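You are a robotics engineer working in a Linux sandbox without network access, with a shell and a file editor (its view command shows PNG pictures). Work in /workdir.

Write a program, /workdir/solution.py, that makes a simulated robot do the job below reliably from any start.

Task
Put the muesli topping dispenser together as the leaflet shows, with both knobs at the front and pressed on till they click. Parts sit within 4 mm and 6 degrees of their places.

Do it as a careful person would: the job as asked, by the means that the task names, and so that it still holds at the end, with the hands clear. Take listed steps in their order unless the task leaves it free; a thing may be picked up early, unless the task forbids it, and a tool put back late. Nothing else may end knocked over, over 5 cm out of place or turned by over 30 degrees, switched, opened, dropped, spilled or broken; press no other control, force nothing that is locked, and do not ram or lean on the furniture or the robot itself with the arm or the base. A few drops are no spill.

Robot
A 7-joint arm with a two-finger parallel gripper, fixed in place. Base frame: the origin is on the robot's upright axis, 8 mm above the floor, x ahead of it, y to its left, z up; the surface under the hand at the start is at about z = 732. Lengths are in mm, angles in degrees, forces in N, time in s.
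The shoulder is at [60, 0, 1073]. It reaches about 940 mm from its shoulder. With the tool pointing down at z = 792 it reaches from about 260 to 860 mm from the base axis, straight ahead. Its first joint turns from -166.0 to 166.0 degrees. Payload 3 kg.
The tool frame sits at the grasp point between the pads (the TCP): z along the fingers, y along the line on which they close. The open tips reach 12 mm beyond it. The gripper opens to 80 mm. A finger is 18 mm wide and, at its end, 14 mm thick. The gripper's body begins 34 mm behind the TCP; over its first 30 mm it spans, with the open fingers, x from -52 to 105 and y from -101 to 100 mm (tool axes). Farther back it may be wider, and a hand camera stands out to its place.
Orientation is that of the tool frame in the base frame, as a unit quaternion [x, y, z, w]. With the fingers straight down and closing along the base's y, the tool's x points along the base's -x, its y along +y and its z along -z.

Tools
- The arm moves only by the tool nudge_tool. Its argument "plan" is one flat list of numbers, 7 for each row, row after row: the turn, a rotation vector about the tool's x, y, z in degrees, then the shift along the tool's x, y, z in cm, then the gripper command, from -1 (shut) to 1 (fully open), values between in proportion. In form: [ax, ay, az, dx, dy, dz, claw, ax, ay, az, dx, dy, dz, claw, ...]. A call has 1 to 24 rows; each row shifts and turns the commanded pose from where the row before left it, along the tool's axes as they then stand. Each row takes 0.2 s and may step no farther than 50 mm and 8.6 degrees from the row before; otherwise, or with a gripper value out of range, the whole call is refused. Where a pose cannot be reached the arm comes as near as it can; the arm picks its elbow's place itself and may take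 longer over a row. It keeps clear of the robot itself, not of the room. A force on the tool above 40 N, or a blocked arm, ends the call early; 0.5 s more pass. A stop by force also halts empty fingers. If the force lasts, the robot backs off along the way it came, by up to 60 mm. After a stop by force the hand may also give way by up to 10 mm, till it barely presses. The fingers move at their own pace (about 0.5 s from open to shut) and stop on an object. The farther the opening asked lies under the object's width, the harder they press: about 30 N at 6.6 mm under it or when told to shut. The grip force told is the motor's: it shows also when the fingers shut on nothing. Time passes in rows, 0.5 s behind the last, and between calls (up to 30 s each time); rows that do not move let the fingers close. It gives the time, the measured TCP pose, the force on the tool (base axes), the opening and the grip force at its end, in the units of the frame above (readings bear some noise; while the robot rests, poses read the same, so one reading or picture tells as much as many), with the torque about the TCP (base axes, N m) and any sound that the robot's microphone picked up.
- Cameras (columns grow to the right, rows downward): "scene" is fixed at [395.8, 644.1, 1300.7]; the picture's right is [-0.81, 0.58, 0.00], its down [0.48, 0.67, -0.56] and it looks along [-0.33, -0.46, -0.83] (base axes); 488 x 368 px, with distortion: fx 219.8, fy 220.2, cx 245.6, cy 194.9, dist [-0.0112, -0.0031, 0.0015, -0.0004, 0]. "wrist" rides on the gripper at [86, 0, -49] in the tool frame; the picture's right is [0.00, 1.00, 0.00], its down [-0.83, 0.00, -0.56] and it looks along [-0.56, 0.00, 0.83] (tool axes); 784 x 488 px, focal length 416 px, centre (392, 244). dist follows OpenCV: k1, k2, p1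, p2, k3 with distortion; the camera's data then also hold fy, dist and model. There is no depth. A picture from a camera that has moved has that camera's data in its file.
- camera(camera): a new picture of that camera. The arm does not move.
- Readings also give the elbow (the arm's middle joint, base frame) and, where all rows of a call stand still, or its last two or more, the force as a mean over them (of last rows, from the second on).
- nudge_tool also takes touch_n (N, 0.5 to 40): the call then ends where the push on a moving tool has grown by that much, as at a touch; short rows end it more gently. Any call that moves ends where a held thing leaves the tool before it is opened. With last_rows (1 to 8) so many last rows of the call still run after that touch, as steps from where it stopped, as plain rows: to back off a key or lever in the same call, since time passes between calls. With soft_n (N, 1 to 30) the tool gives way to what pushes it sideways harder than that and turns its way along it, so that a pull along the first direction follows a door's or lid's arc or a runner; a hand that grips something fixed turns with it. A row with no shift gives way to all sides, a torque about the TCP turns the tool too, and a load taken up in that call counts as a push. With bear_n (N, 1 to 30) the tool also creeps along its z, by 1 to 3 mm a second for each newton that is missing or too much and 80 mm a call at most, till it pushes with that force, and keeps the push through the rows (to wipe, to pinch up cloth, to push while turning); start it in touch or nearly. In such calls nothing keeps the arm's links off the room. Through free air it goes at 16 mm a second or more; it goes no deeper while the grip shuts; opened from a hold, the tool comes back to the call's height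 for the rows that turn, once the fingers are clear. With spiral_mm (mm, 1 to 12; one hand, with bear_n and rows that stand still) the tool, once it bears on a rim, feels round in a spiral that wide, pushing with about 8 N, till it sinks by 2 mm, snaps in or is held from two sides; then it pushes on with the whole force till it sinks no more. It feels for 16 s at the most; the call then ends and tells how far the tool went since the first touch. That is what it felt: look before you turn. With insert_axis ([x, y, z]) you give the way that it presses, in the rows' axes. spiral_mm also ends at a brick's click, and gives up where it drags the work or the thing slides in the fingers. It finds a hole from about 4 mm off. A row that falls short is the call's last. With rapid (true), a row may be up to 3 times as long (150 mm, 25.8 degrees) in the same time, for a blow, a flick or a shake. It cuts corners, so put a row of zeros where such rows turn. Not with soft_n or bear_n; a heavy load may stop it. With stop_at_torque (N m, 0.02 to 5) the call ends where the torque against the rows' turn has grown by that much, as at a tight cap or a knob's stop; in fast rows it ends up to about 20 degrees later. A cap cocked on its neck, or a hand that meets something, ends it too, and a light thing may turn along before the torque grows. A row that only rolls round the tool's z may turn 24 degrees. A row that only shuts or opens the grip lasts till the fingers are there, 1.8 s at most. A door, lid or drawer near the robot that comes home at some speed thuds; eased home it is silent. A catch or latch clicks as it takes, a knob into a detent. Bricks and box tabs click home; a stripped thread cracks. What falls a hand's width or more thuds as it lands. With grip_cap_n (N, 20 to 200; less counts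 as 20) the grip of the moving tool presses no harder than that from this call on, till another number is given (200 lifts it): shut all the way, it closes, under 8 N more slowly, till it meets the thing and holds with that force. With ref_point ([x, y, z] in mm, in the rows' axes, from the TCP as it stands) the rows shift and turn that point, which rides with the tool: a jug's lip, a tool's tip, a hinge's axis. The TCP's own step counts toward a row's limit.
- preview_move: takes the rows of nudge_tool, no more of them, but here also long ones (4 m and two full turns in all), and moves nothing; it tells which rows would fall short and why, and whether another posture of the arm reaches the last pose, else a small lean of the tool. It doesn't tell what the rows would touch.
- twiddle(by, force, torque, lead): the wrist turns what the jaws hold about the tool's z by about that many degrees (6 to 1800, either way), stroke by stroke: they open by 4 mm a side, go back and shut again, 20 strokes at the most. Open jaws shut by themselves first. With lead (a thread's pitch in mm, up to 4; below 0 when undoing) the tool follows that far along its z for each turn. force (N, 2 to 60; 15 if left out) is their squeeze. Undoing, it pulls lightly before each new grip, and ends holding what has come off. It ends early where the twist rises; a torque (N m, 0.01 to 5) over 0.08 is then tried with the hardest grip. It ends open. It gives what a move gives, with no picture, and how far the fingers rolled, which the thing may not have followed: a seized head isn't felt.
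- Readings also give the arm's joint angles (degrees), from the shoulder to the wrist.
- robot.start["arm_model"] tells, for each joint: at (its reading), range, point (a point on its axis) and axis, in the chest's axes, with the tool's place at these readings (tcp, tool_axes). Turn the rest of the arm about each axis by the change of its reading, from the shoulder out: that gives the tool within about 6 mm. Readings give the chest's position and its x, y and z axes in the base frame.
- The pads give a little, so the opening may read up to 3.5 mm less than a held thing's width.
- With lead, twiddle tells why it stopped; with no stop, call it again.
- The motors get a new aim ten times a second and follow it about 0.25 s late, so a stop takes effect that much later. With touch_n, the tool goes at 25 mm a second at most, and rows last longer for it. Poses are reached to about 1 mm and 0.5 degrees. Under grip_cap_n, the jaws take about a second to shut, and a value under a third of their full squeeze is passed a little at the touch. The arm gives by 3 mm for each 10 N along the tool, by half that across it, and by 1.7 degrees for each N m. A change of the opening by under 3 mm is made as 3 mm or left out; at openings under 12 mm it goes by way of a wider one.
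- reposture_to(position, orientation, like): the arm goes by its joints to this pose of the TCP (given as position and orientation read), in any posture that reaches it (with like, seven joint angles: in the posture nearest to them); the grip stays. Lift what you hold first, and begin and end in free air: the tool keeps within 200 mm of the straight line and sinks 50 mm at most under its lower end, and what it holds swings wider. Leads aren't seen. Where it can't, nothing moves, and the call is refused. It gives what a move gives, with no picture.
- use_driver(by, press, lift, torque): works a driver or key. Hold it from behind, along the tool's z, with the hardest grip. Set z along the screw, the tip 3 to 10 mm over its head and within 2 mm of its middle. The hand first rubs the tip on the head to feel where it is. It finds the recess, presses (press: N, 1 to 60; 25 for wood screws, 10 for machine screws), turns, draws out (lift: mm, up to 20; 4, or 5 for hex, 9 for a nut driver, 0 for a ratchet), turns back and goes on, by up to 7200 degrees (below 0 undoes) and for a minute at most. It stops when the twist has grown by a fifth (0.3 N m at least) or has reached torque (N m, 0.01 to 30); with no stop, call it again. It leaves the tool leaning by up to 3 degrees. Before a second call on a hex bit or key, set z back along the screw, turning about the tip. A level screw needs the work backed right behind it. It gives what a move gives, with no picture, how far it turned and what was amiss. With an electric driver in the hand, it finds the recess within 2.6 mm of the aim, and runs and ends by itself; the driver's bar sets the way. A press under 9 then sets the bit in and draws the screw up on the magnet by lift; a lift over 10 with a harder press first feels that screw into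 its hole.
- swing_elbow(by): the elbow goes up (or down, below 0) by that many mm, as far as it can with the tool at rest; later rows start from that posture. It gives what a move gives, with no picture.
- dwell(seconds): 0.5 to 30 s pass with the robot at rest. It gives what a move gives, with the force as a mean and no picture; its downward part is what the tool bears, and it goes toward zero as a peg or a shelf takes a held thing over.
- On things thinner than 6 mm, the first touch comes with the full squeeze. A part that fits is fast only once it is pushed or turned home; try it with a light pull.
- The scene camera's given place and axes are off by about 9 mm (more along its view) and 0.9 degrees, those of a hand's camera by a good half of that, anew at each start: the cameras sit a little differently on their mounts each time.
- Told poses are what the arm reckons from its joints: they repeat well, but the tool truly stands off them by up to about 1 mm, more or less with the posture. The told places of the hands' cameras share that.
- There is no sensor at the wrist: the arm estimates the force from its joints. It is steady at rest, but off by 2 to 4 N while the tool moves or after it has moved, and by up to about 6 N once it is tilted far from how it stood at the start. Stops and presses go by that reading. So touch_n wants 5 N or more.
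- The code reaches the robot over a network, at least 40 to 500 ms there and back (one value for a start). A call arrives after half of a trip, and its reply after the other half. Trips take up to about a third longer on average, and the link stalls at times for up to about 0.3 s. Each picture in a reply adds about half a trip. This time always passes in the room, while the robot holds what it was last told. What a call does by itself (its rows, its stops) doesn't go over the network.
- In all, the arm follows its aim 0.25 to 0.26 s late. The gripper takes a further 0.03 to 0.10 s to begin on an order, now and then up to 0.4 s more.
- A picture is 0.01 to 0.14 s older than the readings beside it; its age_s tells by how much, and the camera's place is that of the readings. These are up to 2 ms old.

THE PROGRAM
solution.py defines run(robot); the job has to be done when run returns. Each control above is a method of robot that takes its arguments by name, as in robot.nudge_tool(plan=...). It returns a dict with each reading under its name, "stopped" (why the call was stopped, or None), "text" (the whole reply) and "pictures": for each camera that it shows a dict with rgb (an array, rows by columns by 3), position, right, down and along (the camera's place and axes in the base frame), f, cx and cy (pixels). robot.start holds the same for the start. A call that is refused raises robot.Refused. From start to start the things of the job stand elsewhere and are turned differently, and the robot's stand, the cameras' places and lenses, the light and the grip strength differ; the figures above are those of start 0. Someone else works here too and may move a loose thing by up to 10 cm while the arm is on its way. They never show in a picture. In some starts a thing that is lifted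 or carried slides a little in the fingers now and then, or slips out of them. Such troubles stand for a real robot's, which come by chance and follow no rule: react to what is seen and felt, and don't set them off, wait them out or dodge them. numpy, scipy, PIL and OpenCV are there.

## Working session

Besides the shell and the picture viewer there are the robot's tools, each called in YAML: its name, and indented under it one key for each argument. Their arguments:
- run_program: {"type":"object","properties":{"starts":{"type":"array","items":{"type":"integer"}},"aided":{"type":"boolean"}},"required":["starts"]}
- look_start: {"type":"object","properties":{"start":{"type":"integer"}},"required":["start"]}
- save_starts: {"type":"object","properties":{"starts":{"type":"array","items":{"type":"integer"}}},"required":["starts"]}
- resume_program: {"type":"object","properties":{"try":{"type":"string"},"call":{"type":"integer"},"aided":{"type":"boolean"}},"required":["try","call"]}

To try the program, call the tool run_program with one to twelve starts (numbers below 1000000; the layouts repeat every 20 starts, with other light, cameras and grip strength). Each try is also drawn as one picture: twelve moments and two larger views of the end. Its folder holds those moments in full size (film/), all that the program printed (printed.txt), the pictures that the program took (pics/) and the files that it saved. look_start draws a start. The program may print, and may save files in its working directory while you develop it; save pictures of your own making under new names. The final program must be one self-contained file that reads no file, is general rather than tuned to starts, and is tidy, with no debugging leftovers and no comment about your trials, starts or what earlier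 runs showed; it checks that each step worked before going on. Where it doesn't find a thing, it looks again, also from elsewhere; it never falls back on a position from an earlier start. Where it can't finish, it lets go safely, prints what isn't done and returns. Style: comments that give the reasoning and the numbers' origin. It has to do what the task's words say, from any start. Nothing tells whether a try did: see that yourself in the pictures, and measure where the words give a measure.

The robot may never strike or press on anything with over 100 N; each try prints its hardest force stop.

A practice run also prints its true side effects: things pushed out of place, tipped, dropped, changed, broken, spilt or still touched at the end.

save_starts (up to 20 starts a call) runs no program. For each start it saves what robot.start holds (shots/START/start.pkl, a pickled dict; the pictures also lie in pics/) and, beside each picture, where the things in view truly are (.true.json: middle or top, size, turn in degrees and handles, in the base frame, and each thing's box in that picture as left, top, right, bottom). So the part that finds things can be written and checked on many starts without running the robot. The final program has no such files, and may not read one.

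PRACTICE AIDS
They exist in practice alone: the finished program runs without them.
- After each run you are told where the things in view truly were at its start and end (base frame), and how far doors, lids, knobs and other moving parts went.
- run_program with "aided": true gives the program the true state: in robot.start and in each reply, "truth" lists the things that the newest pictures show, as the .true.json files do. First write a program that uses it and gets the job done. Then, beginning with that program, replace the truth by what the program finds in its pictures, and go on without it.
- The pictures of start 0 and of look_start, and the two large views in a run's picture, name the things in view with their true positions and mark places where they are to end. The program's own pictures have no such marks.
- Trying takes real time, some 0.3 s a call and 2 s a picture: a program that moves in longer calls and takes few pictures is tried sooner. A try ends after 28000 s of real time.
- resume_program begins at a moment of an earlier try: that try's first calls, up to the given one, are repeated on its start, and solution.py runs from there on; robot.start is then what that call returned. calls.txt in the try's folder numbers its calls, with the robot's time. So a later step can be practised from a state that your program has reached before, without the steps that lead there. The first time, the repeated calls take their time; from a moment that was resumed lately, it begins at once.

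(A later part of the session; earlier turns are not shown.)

```bash
cd /workdir && cat src/60_job.py
```

```text
# ---------------------------------------------------------------- the job

TOUCH = 9  # N; the force reading is off by up to 6 N
# Where to aim, try by try, if a part lands on a rim; 1.5 mm is what a chamfer takes up.
NUDGES = 1.5 * np.array([(0, 0), (-1, 0), (1, 0), (0, 1), (0, -1), (-2, 0), (2, 0)])
# How far a part travels from its first possible contact until it is home.
ENTRY = {"chute": SPOUT, "wheel": 72 - AXLE_HEIGHT + 17.5, "knob": KNOB_BORE, "hopper": COLLAR, "lid": PLUG}
# Forces on a knob in N, (along the shaft, down). The loose stand slides at 12 N or more, and
# bearing down adds about half of that force to its hold. The sum stays under the arm's 40 N.
PRESSES = ((9, 3), (12, 7), (15, 11), (18, 16), (20, 20), (23, 24), (25, 25), (28, 22), (31, 17))


class Job:
    def __init__(self, robot):
        self.robot, self.arm = robot, Arm(robot)
        self.mount = TOLD_MOUNT
        self.scene = self.planner = None
        self.grasp = None  # of the held part
        self.sag = UP  # the way its weight pulled as it was lifted, in the tool frame
        self.chances = 0  # how many more tries at fitting it this grip is worth
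        self.detours = 0  # parts set aside since the last one was fitted
        self.stand_lost = True
        self.verified = False  # by a last look at the whole

    # ------------------------------------------------------------ looking

    def picture(self):
        self.arm.wait()  # at rest, so that the tool's pose as read holds for the picture
        return self.robot.camera(camera="wrist")["pictures"]["wrist"]

    def look(self):
        """A new view, in which the held part is measured and the loose ones are checked."""
        view = View(self.picture(), self.arm.pose, self.mount, fingers(self.arm.width))
        if self.scene:
            if self.scene.held:
                self.measure_held(view)
            self.scene.check_loose(view)
        return view

    def feel_held(self):
        """Raises if the fingers have closed on air, 3.5 mm being the pads' give."""
        held = self.scene and self.scene.held
        if held and self.arm.width < self.grasp.width - 4.5:
            self.scene.held = None
            self.scene.doubts.append(self.arm.pose(held.middle))
            raise Setback(f"the {held.kind} has slipped out")

    def measure_held(self, view):
        self.feel_held()
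        downs = [self.sag] + [-UP @ view.tool.R] * is_level(view.tool)
        part = fit_in_hand(self.scene.held, view, self.scene.solids(), downs)
        self.scene.held.pose = view.tool.inv() @ part.pose
        view.blockers += part.solid.placed(Pose(), grow=1.5)

    def look_from(self, eye, target):
        """A view from there or, where the arm can't go, from nearer to the robot."""
        towards_robot = self.arm.kin.shoulder + 450 * unit((eye - self.arm.kin.shoulder) * (1, 1, 0)) - eye
        for share in (0, 0.25, 0.5, 0.75, 1):
            goal = viewpoint(eye + share * towards_robot, target + share * towards_robot * (0.5, 0.5, 0))
            clear = not self.scene or self.planner.free(goal.moved(-self.hang() * UP), 80)
            posture = self.arm.kin.elbow_up(goal)
            if clear and posture is not None:
                self.travel(goal)
                if np.abs(self.arm.joints - posture).max() > 50:  # the arm has let its elbow wander
                    self.arm.reposture(goal, posture)
                if self.arm.claw < 0.8 and not self.scene.held:
                    self.arm.grip(80)  # out of the picture's middle
                return self.look()
        raise Setback("a viewpoint is out of reach")

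    def calibrate_on_pads(self, pictures):
        """The camera sits up to a centimetre off its told place; the open fingers in its view tell by how much."""
        views, nothing = [View(p, Pose(), TOLD_MOUNT, Boxes()) for p in pictures], Boxes()
        tries = [fit(Thing("pads", Pose(p), 1), views, nothing, (3, 3, 3))[0]
                 for p in itertools.product((-7, 0, 7), repeat=3)]
        pads = max(tries, key=lambda t: np.prod(support(t, views, nothing)))
        pads = fit(pads, views, nothing, (0.5, 0.5, 0.5), (0.5, 0.5, 0.5))[0]
        self.mount = TOLD_MOUNT.moved(-pads.pose.p)

    def find_stand(self):
        """Sweeps the table until a picture shows the stand and a closer look bears that out."""
        arm = self.arm
        for bearing in (30, 55, 5, 80, -20, -50, 110, -80):
            p = arm.kin.shoulder + 420 * turn(bearing * UP) @ EX
            self.travel(Pose((*p[:2], TOLD_TABLE + 340), turn(bearing * UP) @ FINGERS_DOWN))
            if not self.scene:
                self.calibrate_on_pads([self.robot.start["pictures"]["wrist"], self.picture()])
            view = self.look()
            stand = likeliest_stand(view, p + 180 * turn(bearing * UP) @ EX)
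            if stand and support(stand, [view], self.load_on(stand))[0] > 0.62 and self.measure_stand(stand, view):
                return
        raise Setback("the stand is not to be seen")

    def load_on(self, stand):
        """What would hide a stand there, if the fitted parts have come along with it."""
        if not self.scene:
            return Boxes()
        load = sum((part.solid for part in self.scene.seated.values()), Boxes())
        return load.placed(stand.pose @ self.scene.stand.pose.inv())

    def measure_stand(self, stand, far_view):
        """Five views give the stand's place, the kit's scale and the camera's tilt.

        In views that all aim at the stand a tilt looks like a change of height, so the last two aim past it.
        """
        views, far = [], 1.5 if self.scene else 1  # later on there may be towers to clear
        for x, y, aim in ((-130, -110, 0), (0, -160, 0), (130, -110, 0), (150, -160, 150), (-150, -160, -150)):
            views.append(self.look_from(stand.pose((x, y * far, 270 * far)), stand.pose((aim, 0, 40))))
            stand = fit(stand, views[:3], self.load_on(stand), (4, 4, 8), (0, 0, 1), 0.02)[0]
        views.append(far_view)
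        for _ in range(3):
            stand, error = fit(stand, views, self.load_on(stand), (1, 1, 3), (0, 0, 0.3), 0.01, (0.05, 0.5))
            for view in views:
                view.mount = error @ view.mount
                view.camera = view.tool @ view.mount
        if support(stand, views, self.load_on(stand))[0] < 0.68:
            return False
        if self.scene:
            self.scene.anchor = stand.pose
            self.scene.move_stand(stand.pose)
        else:
            self.mount, self.scene = far_view.mount, Scene(stand)
            self.planner = Planner(self.arm.kin, self.scene)
            for side in (RIGHT, LEFT):  # the trays flank the stand
                self.survey_tray(stand.pose((300 * side, 0, 0)))
        self.stand_lost = False
        return True

    def survey(self, centre, fallen=True):
        """Looks at a place from three sides and brings the scene up to date there."""
        scene = self.scene
        centre = np.array([*centre[:2], scene.table + 30])
        frame = Pose(centre).rolled(self.arm.kin.bearing(centre))
        frame @= Pose(max(0, 400 + frame.inv()(self.arm.kin.shoulder)[0]) * EX)  # not too near the robot
        height = max(320, scene.hulls().span(UP)[1] - centre[2] + self.hang() + 90)
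        views = [self.look_from(frame((x, y, height)), frame.p) for x, y in ((-180, -110), (-180, 110), (-100, 0))]
        if apart(scene.stand.middle, centre) < 200:
            if any(kind == "hopper" for kind, _ in scene.seated):  # their tops are out of those pictures
                views += self.front_views()
            self.stand_lost = not scene.check_seats(views, final=True)
        for thing in list(scene.loose):
            if apart(thing.middle, centre) < 150 and scene.follow(thing, views) < STILL_THERE:
                scene.lose(thing)
        scene.search(views, centre, fallen)
        scene.doubts = [p for p in scene.doubts if apart(p, centre) > 100 and any(map(scene.missing, KIT))]
        return views

    def front_views(self):
        stand = self.scene.stand
        return [self.look_from(stand.pose((x, -250, 370)), stand.point(0, 0, 130)) for x in (70, -70)]

    def survey_tray(self, guess):
        scene = self.scene
        views = self.survey(guess, fallen=False)
        scene.note_bare_places(views, guess)
        for view in views:
            view.blockers += scene.hulls().placed(Pose(), grow=4)
            scene.backdrop.append(view)
        near = [t.middle for t in scene.loose if np.linalg.norm(t.middle - guess) < 200]
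        scene.trays.append(np.mean([guess, *near], axis=0))

    def hunt(self, kind):
        """Surveys the whole table, patch by patch, until a part of that kind turns up."""
        scene, lacking = self.scene, self.scene.missing(kind)
        for y, x in itertools.product((-70, 170), (0, 280, -280, 520, -520)):
            self.survey(scene.stand.pose((x, y, 0)))
            if scene.missing(kind) < lacking:
                return True
        return False

    def check_seats(self, views, older=(), final=False):
        """Raises unless everything is still as the scene has it."""
        self.stand_lost = not self.scene.check_seats(views, older, final)
        if self.stand_lost or self.scene.doubts:
            raise Setback("something is not where it was")

    # ------------------------------------------------------------ moving

    def hang(self):
        """How far the held part or the leaning hand may reach below the TCP."""
        held = self.scene and self.scene.held
        return max(40, held.hull.span(UP)[1] + 5) if held else 40

    def travel(self, goal):
        """To a pose in free air, over all things on the way, changing posture where the goal needs it."""
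        arm = self.arm
        if is_level(arm.aim) != is_level(goal):
            gate, posture = self.planner.gate()
            perch = self.planner.perch()
            self.travel(perch if is_level(goal) else gate)
            if is_level(goal):
                arm.reposture(gate, posture)
            else:
                arm.reposture(perch, arm.kin.elbow_up(perch))
        if is_level(goal):
            if goal.p[2] < arm.aim.p[2] + 20:
                arm.raise_elbow()
            stopped = arm.move(*self.planner.level_way(arm.aim, goal, arm.width), step=25, bound=self.planner.off_body)
        else:
            step = 25 if self.scene and self.scene.held else 39  # a part that slips out shall not be flung
            stopped = arm.move(*arm.arc(goal, self.safe_height(goal), step), step=step + 1, bound=arm.kin.within_reach)
        if stopped:
            raise Setback(stopped)
        arm.settle(arm.aim)

    def safe_height(self, goal):
        """30 mm over all that stands within 190 mm of the way: 130 for the hand and 60 for the thing."""
        if not self.scene:
            return min(goal.p[2], self.arm.aim.p[2])
        way = [pose.p for pose in self.arm.arc(goal, 0)]
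        near = [t for t in self.scene.things() if apart(way, t.middle).min() < 190]
        return max([self.scene.table + 90] + [t.hull.span(UP)[1] for t in near]) + self.hang() + 30

    def feel_to(self, goal, overshoot=0.0):
        """A guarded straight move whose last 3 mm are slow. Returns by how much it fell short."""
        arm = self.arm
        way = unit(goal.p - arm.aim.p)
        slow = [goal.moved(d * way) for d in np.arange(-3, overshoot + 0.5)]
        arm.move(*slow, step=5, rest=3, touch_n=TOUCH)
        self.feel_held()
        return float((goal.p - arm.pose.p) @ way)

    def let_go(self):
        """Opens just enough, and withdraws. Returns the part where it was left."""
        arm, part = self.arm, self.scene.held
        part.pose, self.scene.held = arm.pose @ part.pose, None
        arm.move(arm.pose)  # takes the load off, or the arm would spring on as the fingers open
        arm.grip(self.grasp.opening)
        way = -self.scene.stand.pose.R[:, 1] if is_level(arm.aim) else UP
        arm.move(arm.aim.moved(10 * way), self.planner.off_body(arm.aim.moved(65 * way)), step=12, rest=3)
        return part

    # ------------------------------------------------------------ handling

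    def pick(self, part, grasp):
        arm, scene = self.arm, self.scene
        goal = part.pose @ grasp.pose
        way = way_out(goal)
        clear = part.hull.span(UP)[1] + 6 - fingers(grasp.opening).placed(goal).span(UP)[0]
        self.travel(goal.moved((clear + 55) * way))
        arm.grip(grasp.opening)
        views = []
        for near in (False, True):  # the second look comes as late as can be: someone may move the part
            if near:
                arm.settle((part.pose @ grasp.pose).moved(clear * way), step=15)
            views.append(self.look())
            if part in scene.loose and scene.follow(part, views[-1:], views[:-1]) < STILL_THERE:
                scene.lose(part)
                scene.refuted.append(part)
            if scene.doubts:
                raise Setback("something has been moved")
        short = self.feel_to(part.pose @ grasp.pose)
        if short > 5:
            self.planner.note_bump(arm.pose, grasp.opening)
        if short < 10:  # a fingertip may be on a tray's rim; the tips, 12 mm past the TCP, still reach the part
            if short > 2:
                arm.move(arm.pose.moved(0.5 * way), rest=2)
            arm.close_on(grasp.width)
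            if -4 < arm.width - grasp.width < 7:
                # A shallow or slanting grip only serves to set the part down where there is more room.
                self.chances = 0 if short > 5 or arm.width - grasp.width > 2.5 else 4
                return self.lift(part, grasp)
            if arm.width < 3:
                scene.refuted.append(part)
            arm.grip(grasp.opening)
        arm.move(arm.aim.moved(clear * way), step=15)
        scene.lose(part)
        raise Setback(f"the fingers have missed the {part.kind}")

    def lift(self, part, grasp):
        arm = self.arm
        # Closing has centred the part and turned its sides flat to the pads.
        p = grasp.grip.inv().p + (arm.pose.inv() @ part.pose @ grasp.pose).p * (1, 0, 1)
        self.scene.forget(part)
        self.scene.held, self.grasp = part.at(Pose(p, grasp.grip.R.T)), grasp
        self.sag = -way_out(arm.pose) @ arm.pose.R
        stopped = arm.move(arm.aim.moved(30 * way_out(arm.aim)), step=8)
        if stopped:
            raise Setback(stopped)

    def set_down(self):
        """Puts the held part aside, to be found again as it has come to rest."""
        scene = self.scene
        self.look()
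        goal = self.planner.parking(scene.held, self.grasp.opening)
        if goal is None:
            scene.doubts.append(self.arm.pose.p)
            raise Setback("no room to set a part down")
        foot = goal(scene.held.pose.p)
        self.travel(goal.moved(30 * UP))
        views = []
        # A wheel's stub has 1 mm of play in the rest, and may need several tries to find its hole.
        for offset in NUDGES:
            views.append(self.look())
            if scene.doubts:
                raise Setback("something has been moved")
            for rest in (t for t in scene.loose if t.kind == "rest" and scene.held.kind == "wheel"):
                on_rest = rest.pose.inv()(foot)
                scene.follow(rest, views[-1:], views[:-1])
                foot = rest.pose(on_rest)
            goal = goal.moved((*(foot - goal(scene.held.pose.p))[:2] + offset, 0))
            self.arm.settle(goal.moved(16 * UP), step=8)
            if self.feel_to(goal) < 7:
                break
        self.detours += 1
        scene.doubts.append(self.let_go().middle)

    def aim_at(self, step):
        tool = self.planner.tool_at(self.scene.seat(step), self.scene.held, self.grasp.opening)
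        if tool is None:
            raise Setback(f"the {step[0]} can't be fitted as it is held")
        return tool

    def install(self, step):
        """Brings the held part to its seat, measures both there, and fits it."""
        arm, scene = self.arm, self.scene
        kind, bay = step
        self.chances -= 1
        right, back, _ = scene.stand.pose.R.T
        way, entry = -back if kind == "knob" else UP, ENTRY[kind] * scene.stand.scale
        goal = self.aim_at(step)
        # From right over the seat the part hides it, so the first look is from one side.
        side = np.sign((arm.aim.p - goal.p) @ right)
        aside = -bay * BAY_X * right - 30 * back if is_level(goal) else 35 * side * right + 25 * UP
        self.travel(goal.moved((entry + 18) * way + aside))
        views = [self.look()]
        self.check_seats(views)
        for offset in NUDGES @ np.array([np.cross(way, right), right]):
            arm.settle(self.planner.off_body(self.aim_at(step).moved((entry + 14) * way)), step=15)
            arm.raise_elbow()
            self.check_seats([self.look()], views)
            # A knob errs on the low side: the slots hold the shaft against that, but let it ride up.
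            goal = self.aim_at(step).moved(offset - 0.5 * UP * (kind == "knob"))
            arm.settle(goal.moved((entry + 5) * way), step=8)
            if self.press_knob(goal, step) if kind == "knob" else self.feel_to(goal, overshoot=1) < 2.5:
                break
            arm.move(goal.moved((entry + 5) * way), step=8)
            views = []
        else:
            self.chances -= 1
            scene.doubts.append(goal.p)
            raise Setback(f"the {kind} doesn't go in")
        scene.seated[step] = self.let_go()
        scene.suspected.clear()
        self.detours = 0
        self.check_seats([self.look()])

    def press_knob(self, goal, step):
        """Slides the knob on and presses until it clicks, rocking it so that friction in the bore takes no share."""
        arm, scene = self.arm, self.scene
        back, scale = scene.stand.pose.R[:, 1], scene.stand.scale
        # The push first takes the wheel through its end play, up to the chute's back wall.
        home = goal.moved(2.4 * scale * back)
        idle, arm.sounds = arm.force, []
        if self.feel_to(home) > 7:
            return False
        axis, give, angle = (goal @ scene.held.pose).p, arm.aim.p - goal.p, ROCK

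        def rocked(degrees):
            return Pose(axis + give, turn(degrees * back)) @ Pose(-axis) @ goal

        for push, down in np.repeat(PRESSES, 2, axis=0):
            if arm.clicked() or (arm.pose.p - home.p) @ back > 12:
                break
            lack = push * back - down * UP + (arm.force - idle)
            # The arm gives by 0.3 mm a newton along the tool and by half that across it.
            for way in (back, UP):
                give = give + 0.15 * (1 + (goal.R[:, 2] @ way) ** 2) * np.clip(lack @ way, -5.5, 5.5) * way
            angle = -angle
            if arm.move(rocked(angle), swing=3, rest=2):
                break
        give = arm.pose.p - goal.p
        arm.move(rocked(angle), rocked(0), step=3, swing=3, rest=3)
        self.feel_held()
        if not arm.clicked():
            return False
        scene.clicked.add(step[1])
        # A light pull, which also frees the paddles from the wall.
        arm.move(goal.moved(((arm.pose.p - goal.p) @ back - 2.4 * scale) * back), step=1, rest=3)
        return True

    # ------------------------------------------------------------ the whole

    def fetch(self, step):
        """Picks up a part for this step, or one that has to be set down anew before that can be done."""
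        scene, planner, seat = self.scene, self.planner, self.scene.seat(step)
        planner.reserved = Boxes()
        # The lowest first, since a wheel that stands free on its stub is easily knocked over; then the nearest.
        parts = sorted((t for t in scene.loose if t.kind == step[0]),
                       key=lambda t: t.pose.p[2] + 0.02 * np.linalg.norm(t.middle - self.arm.kin.shoulder))
        for part in parts:
            grasp = planner.grasp(part, seat)
            if grasp:
                return self.pick(part, grasp)
        for part in itertools.chain(planner.blockers(parts, seat), parts, planner.blockers(parts, None)):
            grasp = planner.grasp(part)
            if grasp:
                self.pick(part, grasp)
                return self.set_down()
        planner.bumps = Boxes()
        scene.lose(parts[0])
        self.detours += 3
        raise Setback(f"there is no way to take the {step[0]}")

    def open_steps(self):
        return [step for step in STEPS if not self.scene or step not in self.scene.seated]

    def advance(self):
        """Does the one thing that is due. False when there is nothing more to do."""
        scene, steps = self.scene, self.open_steps()
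        if self.stand_lost:
            self.find_stand()
        elif scene.doubts:
            self.survey(scene.doubts[0])
        elif not steps:
            self.check_seats(self.front_views(), final=True)  # this also takes the hand clear
            self.verified = True
            return False
        elif scene.held:
            due = scene.held.kind == steps[0][0] and self.chances > 0
            if due and self.planner.tool_at(scene.seat(steps[0]), scene.held, self.grasp.opening):
                self.install(steps[0])
            else:
                self.set_down()
        elif not (scene.missing(steps[0][0]) and self.hunt(steps[0][0])):
            if not any(t.kind == steps[0][0] for t in scene.loose):
                return False
            self.fetch(steps[0])
        return True

    def work(self):
        setbacks = 0
        for _ in range(120):  # two turns for each of the ten parts, and ample room for mishaps
            try:
                self.feel_held()
                if setbacks > 25 or self.detours > 9 or not self.advance():
                    break
            except (Setback, self.robot.Refused) as reason:
                print(f"Looking again: {reason}.")
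                setbacks += 1
                self.arm.wait(1.0)
                if self.planner:
                    self.planner.mishaps.append(self.arm.pose)

    def withdraw(self):
        """Sets down what the hand still holds, and lifts the hand clear of everything."""
        scene, perch = self.scene, self.planner.perch()
        for by_plan in (True, True, False, False):
            try:
                scene.doubts.clear()
                if scene.held and by_plan:
                    self.set_down()
                elif scene.held:  # no good place is known, so it is felt down onto the tray
                    self.travel(perch)
                    self.feel_to(Pose((*perch.p[:2], scene.table + 16), perch.R))
                    self.let_go()
                return self.travel(perch.moved(60 * UP))
            except (Setback, self.robot.Refused) as reason:
                print(f"While withdrawing: {reason}.")


def run(robot):
    job = Job(robot)
    job.work()
    if job.verified:
        print("The dispenser is assembled and both knobs have clicked.")
        return
    if job.scene:
        job.withdraw()
    left = [f"the {'left' if bay == LEFT else 'right'} {kind}" for kind, bay in job.open_steps()]
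    print(f"Not fitted: {', '.join(left)}." if left else "All parts are fitted, but the last check is not done.")
```

```bash
cd /workdir && cat src/55_grasp.py src/40_scene.py
```

```text
# ---------------------------------------------------------------- grasps

ROCK = 7  # degrees that a knob is turned to and fro while it is pressed on
# Where a part can be taken, best first: its width there, the turns of the closing line about the
# part's axis (None: along that axis), and places of the TCP as (sideways, height). The tips reach
# 12 mm past the TCP, which limits the depth on shaft, knob and button.
HOLDS = {"chute": [(56, (90, 270), [(0, 66), (0, 71), (14, 66), (-14, 66), (18, 34), (-18, 34), (0, 28)]),
                   (56, (0, 180), [(18, 67), (-18, 67), (18, 34), (-18, 34)]),  # beside the slots
                   (41.5, (0, 90, 180, 270), [(0, 11)])],  # the spout, above its taper
         "wheel": [(8, range(0, 360, 15), [(0, 76), (4, 73), (-4, 73)]),
                   (34.4, range(30, 360, 60), [(3, 44), (-3, 44), (3, 20), (-3, 20)]),  # opposite paddles
                   (19.6, range(30, 360, 60), [(18, 44), (-18, 44), (18, 20), (-18, 20)])],  # neighbouring ones
         "knob": [(30, range(0, 360, 15), [(0, 17), (6, 14), (-6, 14), (0, 4), (0, -2)]),
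                  (22, [None], [(0, 11), (7, 11), (-7, 11)])],
         "hopper": [(56, range(0, 360, 90), [(0, 102), *itertools.product((18, -18), (104, 60, 22)), (0, 20)])],
         "lid": [(18, range(0, 360, 15), [(0, 26), (0, 30)]),
                 (56, range(0, 360, 90), [(0, 6), (0, 14), (18, 8), (-18, 8)])]}
# How far from upright a part may be let go and still come to stand, and its tilt when it lies.
TIPPING = {"chute": 10, "wheel": 0, "knob": 40, "hopper": 13, "lid": 75}
LYING = {"chute": 90, "wheel": 90, "knob": 90, "hopper": 90, "lid": 142}
SKEWS = (0 * UP, 20 * UP, -20 * UP, 15 * EX, -15 * EX)


class Grasp:
    """A way to take a part, with the part's width there and a cost that ranks it.

    `grip` is the tool's pose in the part's frame once the fingers are shut. Where room is short
    they come down at `pose`, askew to that, and closing turns the part straight.
    """

    def __init__(self, grip, skew, width, cost):
        self.grip, self.pose, self.width = grip, grip @ Pose(R=turn(skew)), width
        self.cost = cost + 12 * skew.any()
        self.opening = min(80.0, width + 14 + 8 * skew.any())


def grasps_of(part, firm):
    """All grasps from above that lean by 50 degrees at most, at any pitch about the closing line.

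    They may be some mm shallow, to keep the fingertips off the ground; only firm ones serve to fit the part.
    """
    variants = list(itertools.product(SKEWS[:1], (0, 3)) if firm else itertools.product(SKEWS, (0, 3, 7)))
    for row, (width, yaws, places) in enumerate(HOLDS[part.kind]):
        for yaw, pitch in itertools.product(yaws, range(-180, 180, 10)):
            sides = turn(90 * EX if yaw is None else yaw * UP)
            R = sides @ FINGERS_DOWN @ turn(pitch * EY)
            _, closing, along = (part.pose.R @ R)[2]
            up = way_out(part.pose @ Pose(R=R)) @ part.pose.R
            for (rank, (x, z)), (skew, rise) in itertools.product(enumerate(places), variants * int(along < -0.63)):
                grip = Pose((x * sides[:, 0] + z * UP) * part.scale + rise * up, R)
                cost = (12 if yaw is None else abs(pitch) / 15) + rank / 3 + row + 5 * abs(closing) + rise
                cannot_right = abs(pitch) > LYING[part.kind] - 38
                yield Grasp(grip, skew, width * part.scale, cost + 3 * cannot_right)


def righting(held):
    """The turn about the closing line that would stand a held part upright under a downward tool."""
    return wrap(180 - np.degrees(np.arctan2(held.pose.R[0, 2], held.pose.R[2, 2])))


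def way_out(tool):
    """Upwards, as far as that is along the pads' faces."""
    closing = tool.R[:, 1]
    return unit(UP - closing * closing[2])


class Planner:
    """Chooses grasps and places that the arm reaches and at which the hand touches nothing else."""

    def __init__(self, kin, scene):
        self.kin, self.scene = kin, scene
        self.mishaps = []  # tool poses at which something has gone wrong
        self.reserved = Boxes()  # room that is being cleared for the hand
        self.bumps = Boxes()  # where fingertips have come down on something that the scene doesn't hold

    @property
    def slack(self):
        """A part never sits in the hand quite as planned, so the margins are narrower once it is held."""
        return 2.0 if self.scene.held else 0.0

    def bother(self, tool):
        """A cost for a twisted wrist, and for trying again what has failed."""
        failures = sum(apart(tool.p, p.p) < 25 and tool.angle_to(p) < 15 for p in self.mishaps)
        return abs(self.kin.wrist_yaw(tool)) / 70 + 1.5 * failures

    def note_bump(self, tool, opening):
        """It isn't felt which of the two fingers has touched, so the room under both counts as taken."""
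        for side in (-1, 1):
            self.bumps += box(-9, 9, side * opening / 2, side * (opening / 2 + 14), 12, 22).placed(tool)

    def obstacles(self, but=None):
        """What the fingers, and what the hand, must not touch. Fingertips may go as low as the part lies."""
        scene = self.scene
        floor = min(2, but.solid.span(UP)[0] - scene.table) if but else 2
        return scene.hulls(but) + scene.ground(floor) + self.bumps, scene.hulls() + scene.ground(11) + scene.leaflet()

    def free(self, tool, opening, obstacles=None):
        """Whether fingers and hand are clear at this pose and on their way there."""
        checks = list(zip((fingers(opening), HAND), obstacles or self.obstacles(), (1.5, 3)))
        return all(boxes.placed(tool.moved(height * way_out(tool))).clearance(others) > margin - self.slack
                   for height in (0, 30, 70) for boxes, others, margin in checks)

    def reachable(self, tool, but=None):
        if is_level(tool):  # only facing the stand, with the camera on top
            in_the_way = sum((t.hull for t in self.scene.loose if t is not but), Boxes())
            askew = tool.angle_to(self.level((0, 0, 0))) > 22 or abs(tool.R[2, 1]) > 0.16
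            wrist_low = tool.R[2, 2] > 0.06
            if askew or wrist_low or in_the_way.clearance(self.forecourt(40)) < -self.slack:
                return False
            posture = self.kin.elbow_out(tool)
            return posture is not None and self.kin.margin(posture) > 5 - self.slack
        if tool.R[2, 2] > -0.55:
            return False
        low, high = (self.kin.elbow_up(tool.moved(z * UP)) for z in (0, 80))
        # A wide margin, since the arm picks its elbow's place itself.
        return (low is not None and high is not None
                and self.kin.forearm(low).clearance(self.scene.hulls()) > 20 - 2 * self.slack)

    def level(self, place):
        """A tool at that place of the stand's frame, pointing at its front with the camera on top."""
        return self.scene.stand.pose @ Pose(place, turn(90 * UP) @ FINGERS_LEVEL)

    def off_body(self, tool):
        """The pose, moved forward where need be: under 382 mm from the shoulder, a level wrist meets the robot."""
        lack = 388 - apart(tool.p, self.kin.shoulder)
        return tool.moved(lack * self.scene.stand.pose.R[:, 1]) if is_level(tool) and lack > 0 else tool

    def level_way(self, start, goal, opening):
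        """Waypoints of a level tool: straight where that passes everything by 10 mm, else 30 mm over it all."""
        scene = self.scene
        body = (HAND + fingers(opening) + (scene.held.hull if scene.held else Boxes())).placed(Pose(R=goal.R))
        line = (self.off_body(Pose(p, goal.R)).p for p in np.linspace(start.p, goal.p, 25))
        if all(body.placed(Pose(p)).clearance(scene.hulls()) > 10 for p in line):
            return [goal]
        height = scene.hulls().span(UP)[1] + 30 - body.span(UP)[0]
        return [pose.moved(max(0, height - pose.p[2]) * UP) for pose in (start, goal)] + [goal]

    def forecourt(self, above):
        """The room in front of the stand that the level hand and wrist take up."""
        return box(-165, 205, -400, -50, above, 300).placed(self.scene.stand.pose)

    def perch(self):
        """A downward pose over the right tray, high enough for the hand to turn any way. Postures change here."""
        place = self.scene.stand.pose((250, -85, 220))
        near = sum((t.hull for t in self.scene.loose if apart(t.middle, place) < 250), self.scene.ground(0))
        place[2] = max(place[2], near.span(UP)[1] + 130)
        return Pose(place, self.scene.stand.pose.rolled(90).R @ FINGERS_DOWN)

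    def gate(self):
        """The level pose at the perch, and its posture."""
        pose = Pose(self.perch().p, self.level((0, 0, 0)).R)
        posture = self.kin.elbow_out(pose)
        if posture is None:
            raise Setback("the stand's front is out of reach")
        return pose, posture

    def tool_at(self, seat, held, opening, but=None):
        """The best tool pose that brings a held part into a seat, turned any way that looks the same, or None."""
        if held.kind == "wheel":  # a sag of 6 degrees still passes between the walls, and the slots right it
            held = held.at(Pose(R=turn(np.clip(righting(held), -6, 6) * (abs(righting(held)) < 30) * EY)) @ held.pose)
        if held.kind == "knob":  # its tilt is known to 3 degrees, and the shaft rights that much
            held = held.at(Pose(held.pose.p, turn(np.clip(righting(held), -3, 3) * EY) @ held.pose.R))
        period = 15 if held.kind in ("wheel", "knob") else held.shape.period  # these two turn freely
        tools = [seat.rolled(a) @ held.pose.inv() for a in range(0, 360, period)]
        tools = [tool for tool in tools if not (is_level(tool) and held.kind in ("hopper", "lid"))]  # too high for that
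        obstacles = self.obstacles(but)
        for tool in sorted(tools, key=self.bother):
            rocked = [(tool @ held.pose).rolled(a) @ held.pose.inv() for a in (-ROCK, ROCK) if held.kind == "knob"]
            if all(self.free(pose, opening, obstacles) for pose in (tool, *rocked)) and self.reachable(tool, but):
                return tool
        return None

    def grasp(self, part, seat=None):
        """The best grasp of a loose part; with a seat, one that also serves to fit it there."""
        obstacles = self.obstacles(but=part)
        grasps = grasps_of(part, firm=seat is not None)
        for grasp in sorted(grasps, key=lambda g: g.cost + self.bother(part.pose @ g.pose)):
            tool, held = part.pose @ grasp.pose, part.at(grasp.grip.inv())
            if self.free(tool, grasp.opening, obstacles) and self.reachable(tool):
                if seat is None or self.tool_at(seat, held, grasp.opening, part):
                    return grasp
        return None

    def blockers(self, parts, seat):
        """Loose things without which, singly or in twos, one of the parts could be taken."""
        for count, part in itertools.product((1, 2), parts):
            others = [t for t in self.scene.loose if t is not part and t.kind != "rest"]
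            near = [t for t in others if min(t.pose.gap(part.pose), t.pose.gap(self.scene.stand.pose) - 60) < 170]
            for removed in itertools.combinations(near, count):
                scene = copy.copy(self.scene)
                scene.loose = [t for t in scene.loose if t not in removed]
                grasp = Planner(self.kin, scene).grasp(part, seat)
                if grasp:
                    tool = part.pose @ grasp.pose
                    arm = (HAND + fingers(grasp.opening)).placed(tool) + self.kin.forearm(self.kin.elbow_up(tool))
                    self.reserved = sum((t.hull for t in removed), arm)
                    yield from removed

    def spare_places(self, held):
        """Up to ten bare places, best those on a tray where no tall thing stands near a low one.

        Parts are also kept from the table's front edge, 210 mm before the stand, the more so if they may topple.
        """
        scene, ranked, places = self.scene, [], []
        taken = scene.hulls() + self.forecourt(0) + self.reserved
        topples = held.kind == "wheel" or abs(righting(held)) > 35
        for place in scene.bare:
            if post(1, 0, 125).placed(Pose(place)).clearance(taken) > 45:
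                crowding = sum(max(0, 60 + (t.shape.height + held.shape.height) / 2 - apart(t.middle, place))
                               for t in scene.things())
                off_tray = max(0, apart(scene.trays, place).min() - 130)
                stretch = max(0, apart(place, self.kin.shoulder) - 600)
                brink = max(0, -70 - scene.stand.pose.inv()(place)[1])
                ranked.append((crowding + off_tray + stretch / 4 + (1 + topples) * brink, *place))
        for _, *place in sorted(ranked):
            if all(apart(other, place) > 30 for other in places):
                places.append(np.array(place))
        return places[:10]

    def parking(self, held, opening):
        """A tool pose that sets the held part down out of the way, or None.

        A wheel goes into the rest. Other parts are stood upright where the hand can lean that far,
        else they are laid down, turned so that the next grasp can right them.
        """
        scene = self.scene
        for rest in (t for t in scene.loose if t.kind == "rest" and held.kind == "wheel"):
            for side in (LEFT, RIGHT):
                hole = Pose(rest.point(side * REST_HOLE_X, 0, REST_HOLE_FLOOR))
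                tool, hull = self.tool_at(hole, held, opening), held.at(hole).hull
                if tool and hull.clearance(scene.hulls(but=rest)) > 2 and hull.clearance(self.reserved) > 20:
                    return tool
        upright, tipping, lying = righting(held), TIPPING[held.kind], LYING[held.kind]

        def fall(lean):
            """Whether the part would come to lie, and how far it would turn when it is let go."""
            tilt = abs(wrap(upright - lean))
            return (False, tilt) if tilt < tipping else (True, abs(tilt - lying))

        leans = {np.clip(wrap(upright + tilt), -most, most)
                 for tilt in (0, lying, -lying) for most in (55, 45, 35, 28, 20)}
        for choosy, lean, place, yaw in itertools.product((True, False), sorted(leans, key=fall),
                                                          self.spare_places(held), (0, -45, 45, -90, 90, -135, 135)):
            R = turn((self.kin.bearing(place) + yaw) * UP) @ FINGERS_DOWN @ turn(lean * EY)
            touching = -held.at(Pose(R=R) @ held.pose).hull.span(UP)[0]
            height = max(touching, 15 - HAND.span(R[2])[0], 4 - fingers(opening).span(R[2])[0])
            tool = Pose(place + height * UP - (R @ held.middle) * (1, 1, 0), R)
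            if height - touching < 15 and self.free(tool, opening) and self.reachable(tool):
                if not (choosy and fall(lean)[0]) or self.can_right(held.at(tool @ held.pose)):
                    return tool
        return None

    def can_right(self, part):
        """Whether the hand can come to a lying part's top while it leans that way by 45 degrees, camera up."""
        R = turn(heading(part.pose.R[:, 2]) * UP) @ FINGERS_DOWN @ turn(45 * EY)
        tool = Pose((*part.point(0, 0, part.shape.height - 10)[:2], self.scene.table + 30), R)
        return part.kind == "wheel" or self.free(tool, 70) and self.reachable(tool)  # a wheel is fitted lying


# ---------------------------------------------------------------- what stands where

TOLD_TABLE = 732  # only the level of the first search; the stand's pictures give the true height
LEFT, RIGHT = -1, 1
# The leaflet's steps 2 to 6. Within a step the bay farther from that part's tray comes first,
# so that nothing is carried over a part just fitted.
STEPS = [("chute", RIGHT), ("chute", LEFT), ("wheel", LEFT), ("wheel", RIGHT), ("knob", LEFT), ("knob", RIGHT),
         ("hopper", RIGHT), ("hopper", LEFT), ("lid", LEFT), ("lid", RIGHT)]
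KIT = {"chute": 2, "wheel": 2, "knob": 2, "hopper": 2, "lid": 2, "rest": 1}
# For each part: what bears it, and where on that its foot belongs.
SEATS = {"chute": ("stand", (BAY_X, BAY_Y, SHELF_TOP - SPOUT)),
         "wheel": ("chute", (0, np.mean(PADDLES), AXLE_HEIGHT)),
         "knob": ("wheel", (0, 0, SHAPES["wheel"].height - KNOB_BORE)),
         "hopper": ("chute", (0, 0, SHAPES["chute"].height - COLLAR)),
         "lid": ("hopper", (0, 0, SHAPES["hopper"].height - PLUG))}


class Setback(Exception):
    """A step did not work out; the job looks again and plans anew."""


def misfit(part, seat):
    """How far a part is from a seat, in mm at its middle and in degrees."""
    distance = float(np.linalg.norm(part.middle - part.at(seat).middle))
    if part.kind in ("wheel", "knob"):  # these turn freely on their axis
        return distance, angle_between(part.pose.R[:, 2], seat.R[:, 2])
    return distance, min(part.pose.angle_to(seat.rolled(a)) for a in range(0, 360, part.shape.period))


def likeliest_stand(view, centre):
    """The best match for the stand within 480 mm of `centre`, or None."""
    space = Space([view], centre, 480, TOLD_TABLE, TOLD_TABLE + 100)
    guesses = [fit(candidate, [view], Boxes(), (4, 4, 10), (0, 0, 2), 0.03)[0] for scale in (0.95, 1.05)
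               for candidate in itertools.islice(space.candidates("stand", scale), 3)]
    return max(guesses, key=lambda stand: support(stand, [view]), default=None)


class Scene:
    """The stand, the parts in their seats, the loose ones, and the one in the hand."""

    def __init__(self, stand):
        self.stand = stand
        self.anchor = stand.pose  # each new measurement starts from here, so that errors don't add up
        self.seated = {}  # by step
        self.loose = []
        self.held = None  # its pose is in the tool frame
        self.clicked = set()  # bays whose knob has been heard to click
        self.suspected = set()  # steps whose part one picture has failed to show
        self.doubts = []  # places where a thing has gone missing
        self.refuted = []  # things that were not there when the hand came for them
        self.backdrop = []  # the first views, with all parts masked out
        self.trays = []  # their middles
        self.bare = []  # places on the table or a tray where there is room for a part

    @property
    def table(self):
        return self.stand.pose.p[2]

    def things(self):
        return [self.stand, *self.seated.values(), *self.loose]

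    def solids(self, but=None):
        return sum((t.solid for t in self.things() if t is not but), Boxes())

    def hulls(self, but=None):
        return sum((t.hull for t in self.things() if t is not but), Boxes())

    def ground(self, height):
        """The table, with a layer of that height for the trays: their floors are 4 mm high, their rims 12."""
        return post(2000, self.table - 50, self.table + height)

    def leaflet(self):
        """Room to stay out of behind the stand, where the leaflet is pitched like a tent, 260 mm high."""
        return box(-320, 320, 0, 200, 0, 280).placed(self.anchor @ Pose(190 * EY, turn(-19 * EX)))

    def missing(self, kind):
        return KIT[kind] - sum(t.kind == kind for t in [*self.things(), self.held] if t)

    def bearer(self, step):
        kind = SEATS[step[0]][0]
        return self.stand if kind == "stand" else self.seated.get((kind, step[1]))

    def seat(self, step):
        """Where a step's part belongs: on its bearer as that really sits, and square to the stand."""
        kind, bay = step
        x, y, z = SEATS[kind][1]
        R = self.stand.pose.R
        return Pose(self.bearer(step).point(bay * x, y, z), R @ turn(90 * EX) if kind in ("wheel", "knob") else R)

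    def forget(self, thing):
        self.loose = [t for t in self.loose if t is not thing]
        self.seated = {step: t for step, t in self.seated.items() if t is not thing}

    def lose(self, thing):
        self.forget(thing)
        self.doubts.append(thing.middle)

    def follow(self, thing, views, older=()):
        """Updates a thing's pose. Returns its support in the views, or NaN if it is hidden.

        Older views only add depth. A single view can be matched in several ways, so a move of
        more than a millimetre or so counts only where it fits clearly better.
        """
        others, frame = self.solids(but=thing), Pose(thing.middle, thing.pose.R)
        if support(thing, views, others)[1] < 0.15 * len(thing.shape.edges):
            return np.nan
        rise, roll = {"wheel": (0.5, 15), "knob": (1.5, 0), "stand": (0.3, 0.3)}.get(thing.kind, (0.3, 1))
        best = fit(thing, [*older, *views], others, (0.7, 0.7, rise), (0, 0, roll), frame=frame)[0]
        share = support(best, views, others)[0]
        if share < 0.7:
            rise, lean = (0.3, 0) if thing is self.stand else (3, 1.5)
            moved = fit(thing, [*older, *views], others, (3, 3, rise), (lean, lean, 2 * roll), frame=frame)[0]
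            if support(moved, views, others)[0] > share + 0.12:
                best, share = moved, support(moved, views, others)[0]
        if share >= STILL_THERE:
            thing.pose = best.pose
        return share

    def move_stand(self, pose):
        """Puts the stand there, with all its parts in their seats."""
        self.stand.pose = pose
        for step in STEPS:
            if step in self.seated and self.bearer(step):
                self.seated[step].pose = self.seat(step)

    def check_seats(self, views, older=(), final=False):
        """Measures the stand and every part on it. False if the stand itself is gone.

        A single picture can only raise a doubt; views from several sides have the final say.
        """
        last = self.stand.pose
        self.move_stand(self.anchor)
        stand_share = self.follow(self.stand, views, older)
        self.move_stand(self.stand.pose if stand_share >= STILL_THERE else last)
        if self.stand.pose.gap(self.anchor) > 2 or self.stand.pose.angle_to(self.anchor) > 1.5:
            self.anchor = self.stand.pose
        steps = [step for step in STEPS if step in self.seated]
        shares = {self.seated[step]: self.in_seat(self.seated[step], step, views, older) for step in steps}
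        shares[self.stand] = stand_share
        for step in reversed(steps):  # a part that sits right vouches for its half hidden bearer
            if step[0] != "wheel" and shares[self.seated[step]] >= FOUND:
                shares[self.bearer(step)] = 1
        if shares[self.stand] < STILL_THERE:
            return False
        for step in steps:
            part = self.seated[step]
            if final and (shares[part] < STILL_THERE or not self.bearer(step)):
                self.lose(part)
            elif shares[part] < GONE and step not in self.suspected:
                self.suspected.add(step)
                self.doubts.append(part.middle)
        return True

    def in_seat(self, part, step, views, older=()):
        """Measures a part at its seat. Returns its support, 0 if it sits askew, or NaN if it is hidden."""
        part.pose = self.seat(step)
        if part.kind == "wheel":  # the slots fix its place better than the few edges that show
            return greenness(part, views, self.solids(but=part))
        share = self.follow(part, views, older)
        if self.sits(part, step, 1.2 if len(views) == 1 else 0):  # one picture shows depth poorly
            return share
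        part.pose = self.seat(step)
        return 0

    def sits(self, part, step, leeway=0.0):
        """Within the task's 4 mm and 6 degrees. Only wheel and knob need all of that, for their end play."""
        distance, angle = misfit(part, self.seat(step))
        return distance - leeway < (4 if part.kind in ("wheel", "knob") else 2.8) and angle < 4

    def check_loose(self, view):
        """Notes loose things that are in plain view and no longer where they were."""
        for thing in list(self.loose):
            near = np.linalg.norm(thing.middle - view.camera.p) < 450
            share, count = support(thing, [view], self.solids(but=thing))
            if near and share < GONE and count > 0.3 * len(thing.shape.edges) and self.follow(thing, [view]) < GONE:
                self.lose(thing)

    def search(self, views, centre, fallen):
        """Looks for all missing parts within 230 mm of `centre`, upright or, if asked, also fallen."""
        self.search_seats(views)
        kinds = list(filter(self.missing, KIT))
        if not kinds:
            return
        space = Space(views, centre, 260, self.table, self.hulls().span(UP)[1] + 110, self.things())
        guesses = sum((self.guesses(kind, space, leaning) for kind in kinds for leaning in {False, fallen}), [])
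        while guesses:  # best first, since each find hides part of the others and takes up room
            others = self.solids()
            best = guesses.pop(int(np.argmax([evidence(guess, views, others) for guess in guesses])))
            if self.missing(best.kind) and self.credible(best, views):
                self.add(best)
                self.search_seats(views)

    def guesses(self, kind, space, fallen):
        """The five best fits that are at different places."""
        views, others, guesses = space.views, self.solids(), []
        tilt = (5, 5, 5) if fallen else (0, 0, {"wheel": 20, "knob": 0}.get(kind, 4))
        candidates = (c for c in space.candidates(kind, self.stand.scale, fallen) if self.can_rest(c, 8))
        fits = [fit(c, views, others, (3, 3, 4), tilt)[0] for c in itertools.islice(candidates, 30)]
        for guess in sorted(fits, key=lambda guess: -evidence(guess, views, others)):
            if len(guesses) < 5 and all(np.linalg.norm(guess.middle - g.middle) > 12 for g in guesses):
                guesses.append(fit(guess, views, others, (1, 1, 2), np.divide(tilt, 2))[0])
        return guesses + [tumble(guess, views, others) for guess in guesses[:3] if fallen]

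    def can_rest(self, guess, tolerance):
        """Whether a thing there would be in the work area, and neither inside something else nor in mid-air."""
        solids = sum((t.solid for t in self.things() if {t.kind, guess.kind} != {"wheel", "rest"}), self.ground(-2))
        return (apart(guess.middle, self.stand.middle) < 650
                and guess.solid.clearance(solids + self.leaflet()) > -tolerance
                and guess.hull.clearance(self.hulls() + self.ground(14)) < tolerance)

    def credible(self, guess, views):
        """Well borne out, not by edges that were there all along, and in a place where it can be."""
        (share, count), (old_share, old_count) = support(guess, views, self.solids()), support(guess, self.backdrop)
        enough = 0.5 * len(guess.shape.edges)
        if guess.kind == "wheel":  # its thin paddles blur, but the colour makes up for that
            borne_out = share >= STILL_THERE and greenness(guess, views, self.solids()) > 0.7
        else:
            borne_out = share >= FOUND
        old = old_count > enough and old_share > 0.75 * share
        refuted = sum(t.kind == guess.kind and t.pose.gap(guess.pose) < 5 for t in self.refuted) >= 2
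        return borne_out and count >= enough and not old and not refuted and self.can_rest(guess, 2)

    def vacancies(self):
        """Empty seats that a missing part may be in. A knob counts as fitted only if it has clicked."""
        for kind, bay in STEPS:
            if (kind, bay) not in self.seated and self.bearer((kind, bay)) and self.missing(kind):
                if kind != "knob" or bay in self.clicked:
                    yield kind, bay

    def add(self, part):
        for step in self.vacancies():
            if step[0] == part.kind and self.sits(part, step):
                self.seated[step] = part.at(self.seat(step))
                return
        self.loose.append(part)

    def search_seats(self, views):
        """Finds missing parts that are in a seat after all. A foot looks like the empty seat: the top has to show."""
        for step in self.vacancies():
            part = Thing(step[0], self.seat(step), self.stand.scale)
            if self.in_seat(part, step, views) >= STILL_THERE:
                foot = post(40, -5, 0.45 * part.shape.height).placed(part.pose, part.scale)
                share, count = support(part, views, self.solids() + foot)
                if share > GONE and count > 0.1 * len(part.shape.edges):
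                    self.seated[step] = part

    def note_bare_places(self, views, centre):
        """Places that have no edge within 32 mm, such as a tray's rim, apart from the edges of known things.

        Only places near parts count, which rules out the floor beyond the table.
        """
        cell, n = 4, 130
        places = np.array([(*centre[:2] + cell * (np.array(ij) - n / 2), self.table) for ij in np.ndindex(n, n)])
        known, edges, shown, inside = self.hulls().placed(Pose(), grow=6), 0, 0, 0
        for view in views:
            uv = view.project(places)
            u, v = np.clip(np.rint(uv), 0, view.size - 1).astype(int).T
            open_to_view = view.inside(uv) & ~(known + view.blockers).hide(places, view.camera.p)
            edges = edges + open_to_view * (view.features()[v, u].max(1) / 255)
            shown, inside = shown + open_to_view, inside + view.inside(uv)
        taken = cv2.medianBlur(np.uint8((edges > 0.6 * shown) | (inside < 2)).reshape(n, n), 3)
        room = cv2.distanceTransform(1 - taken, cv2.DIST_L2, 5) * cell
        for place in places.reshape(n, n, 3)[::3, ::3][room[::3, ::3] > 32]:
            if any(apart(t.middle, place) < 130 for t in self.loose):
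                self.bare.append(place)
        self.bare += [np.array([*t.middle[:2], self.table]) for t in self.loose]  # once these are taken
```

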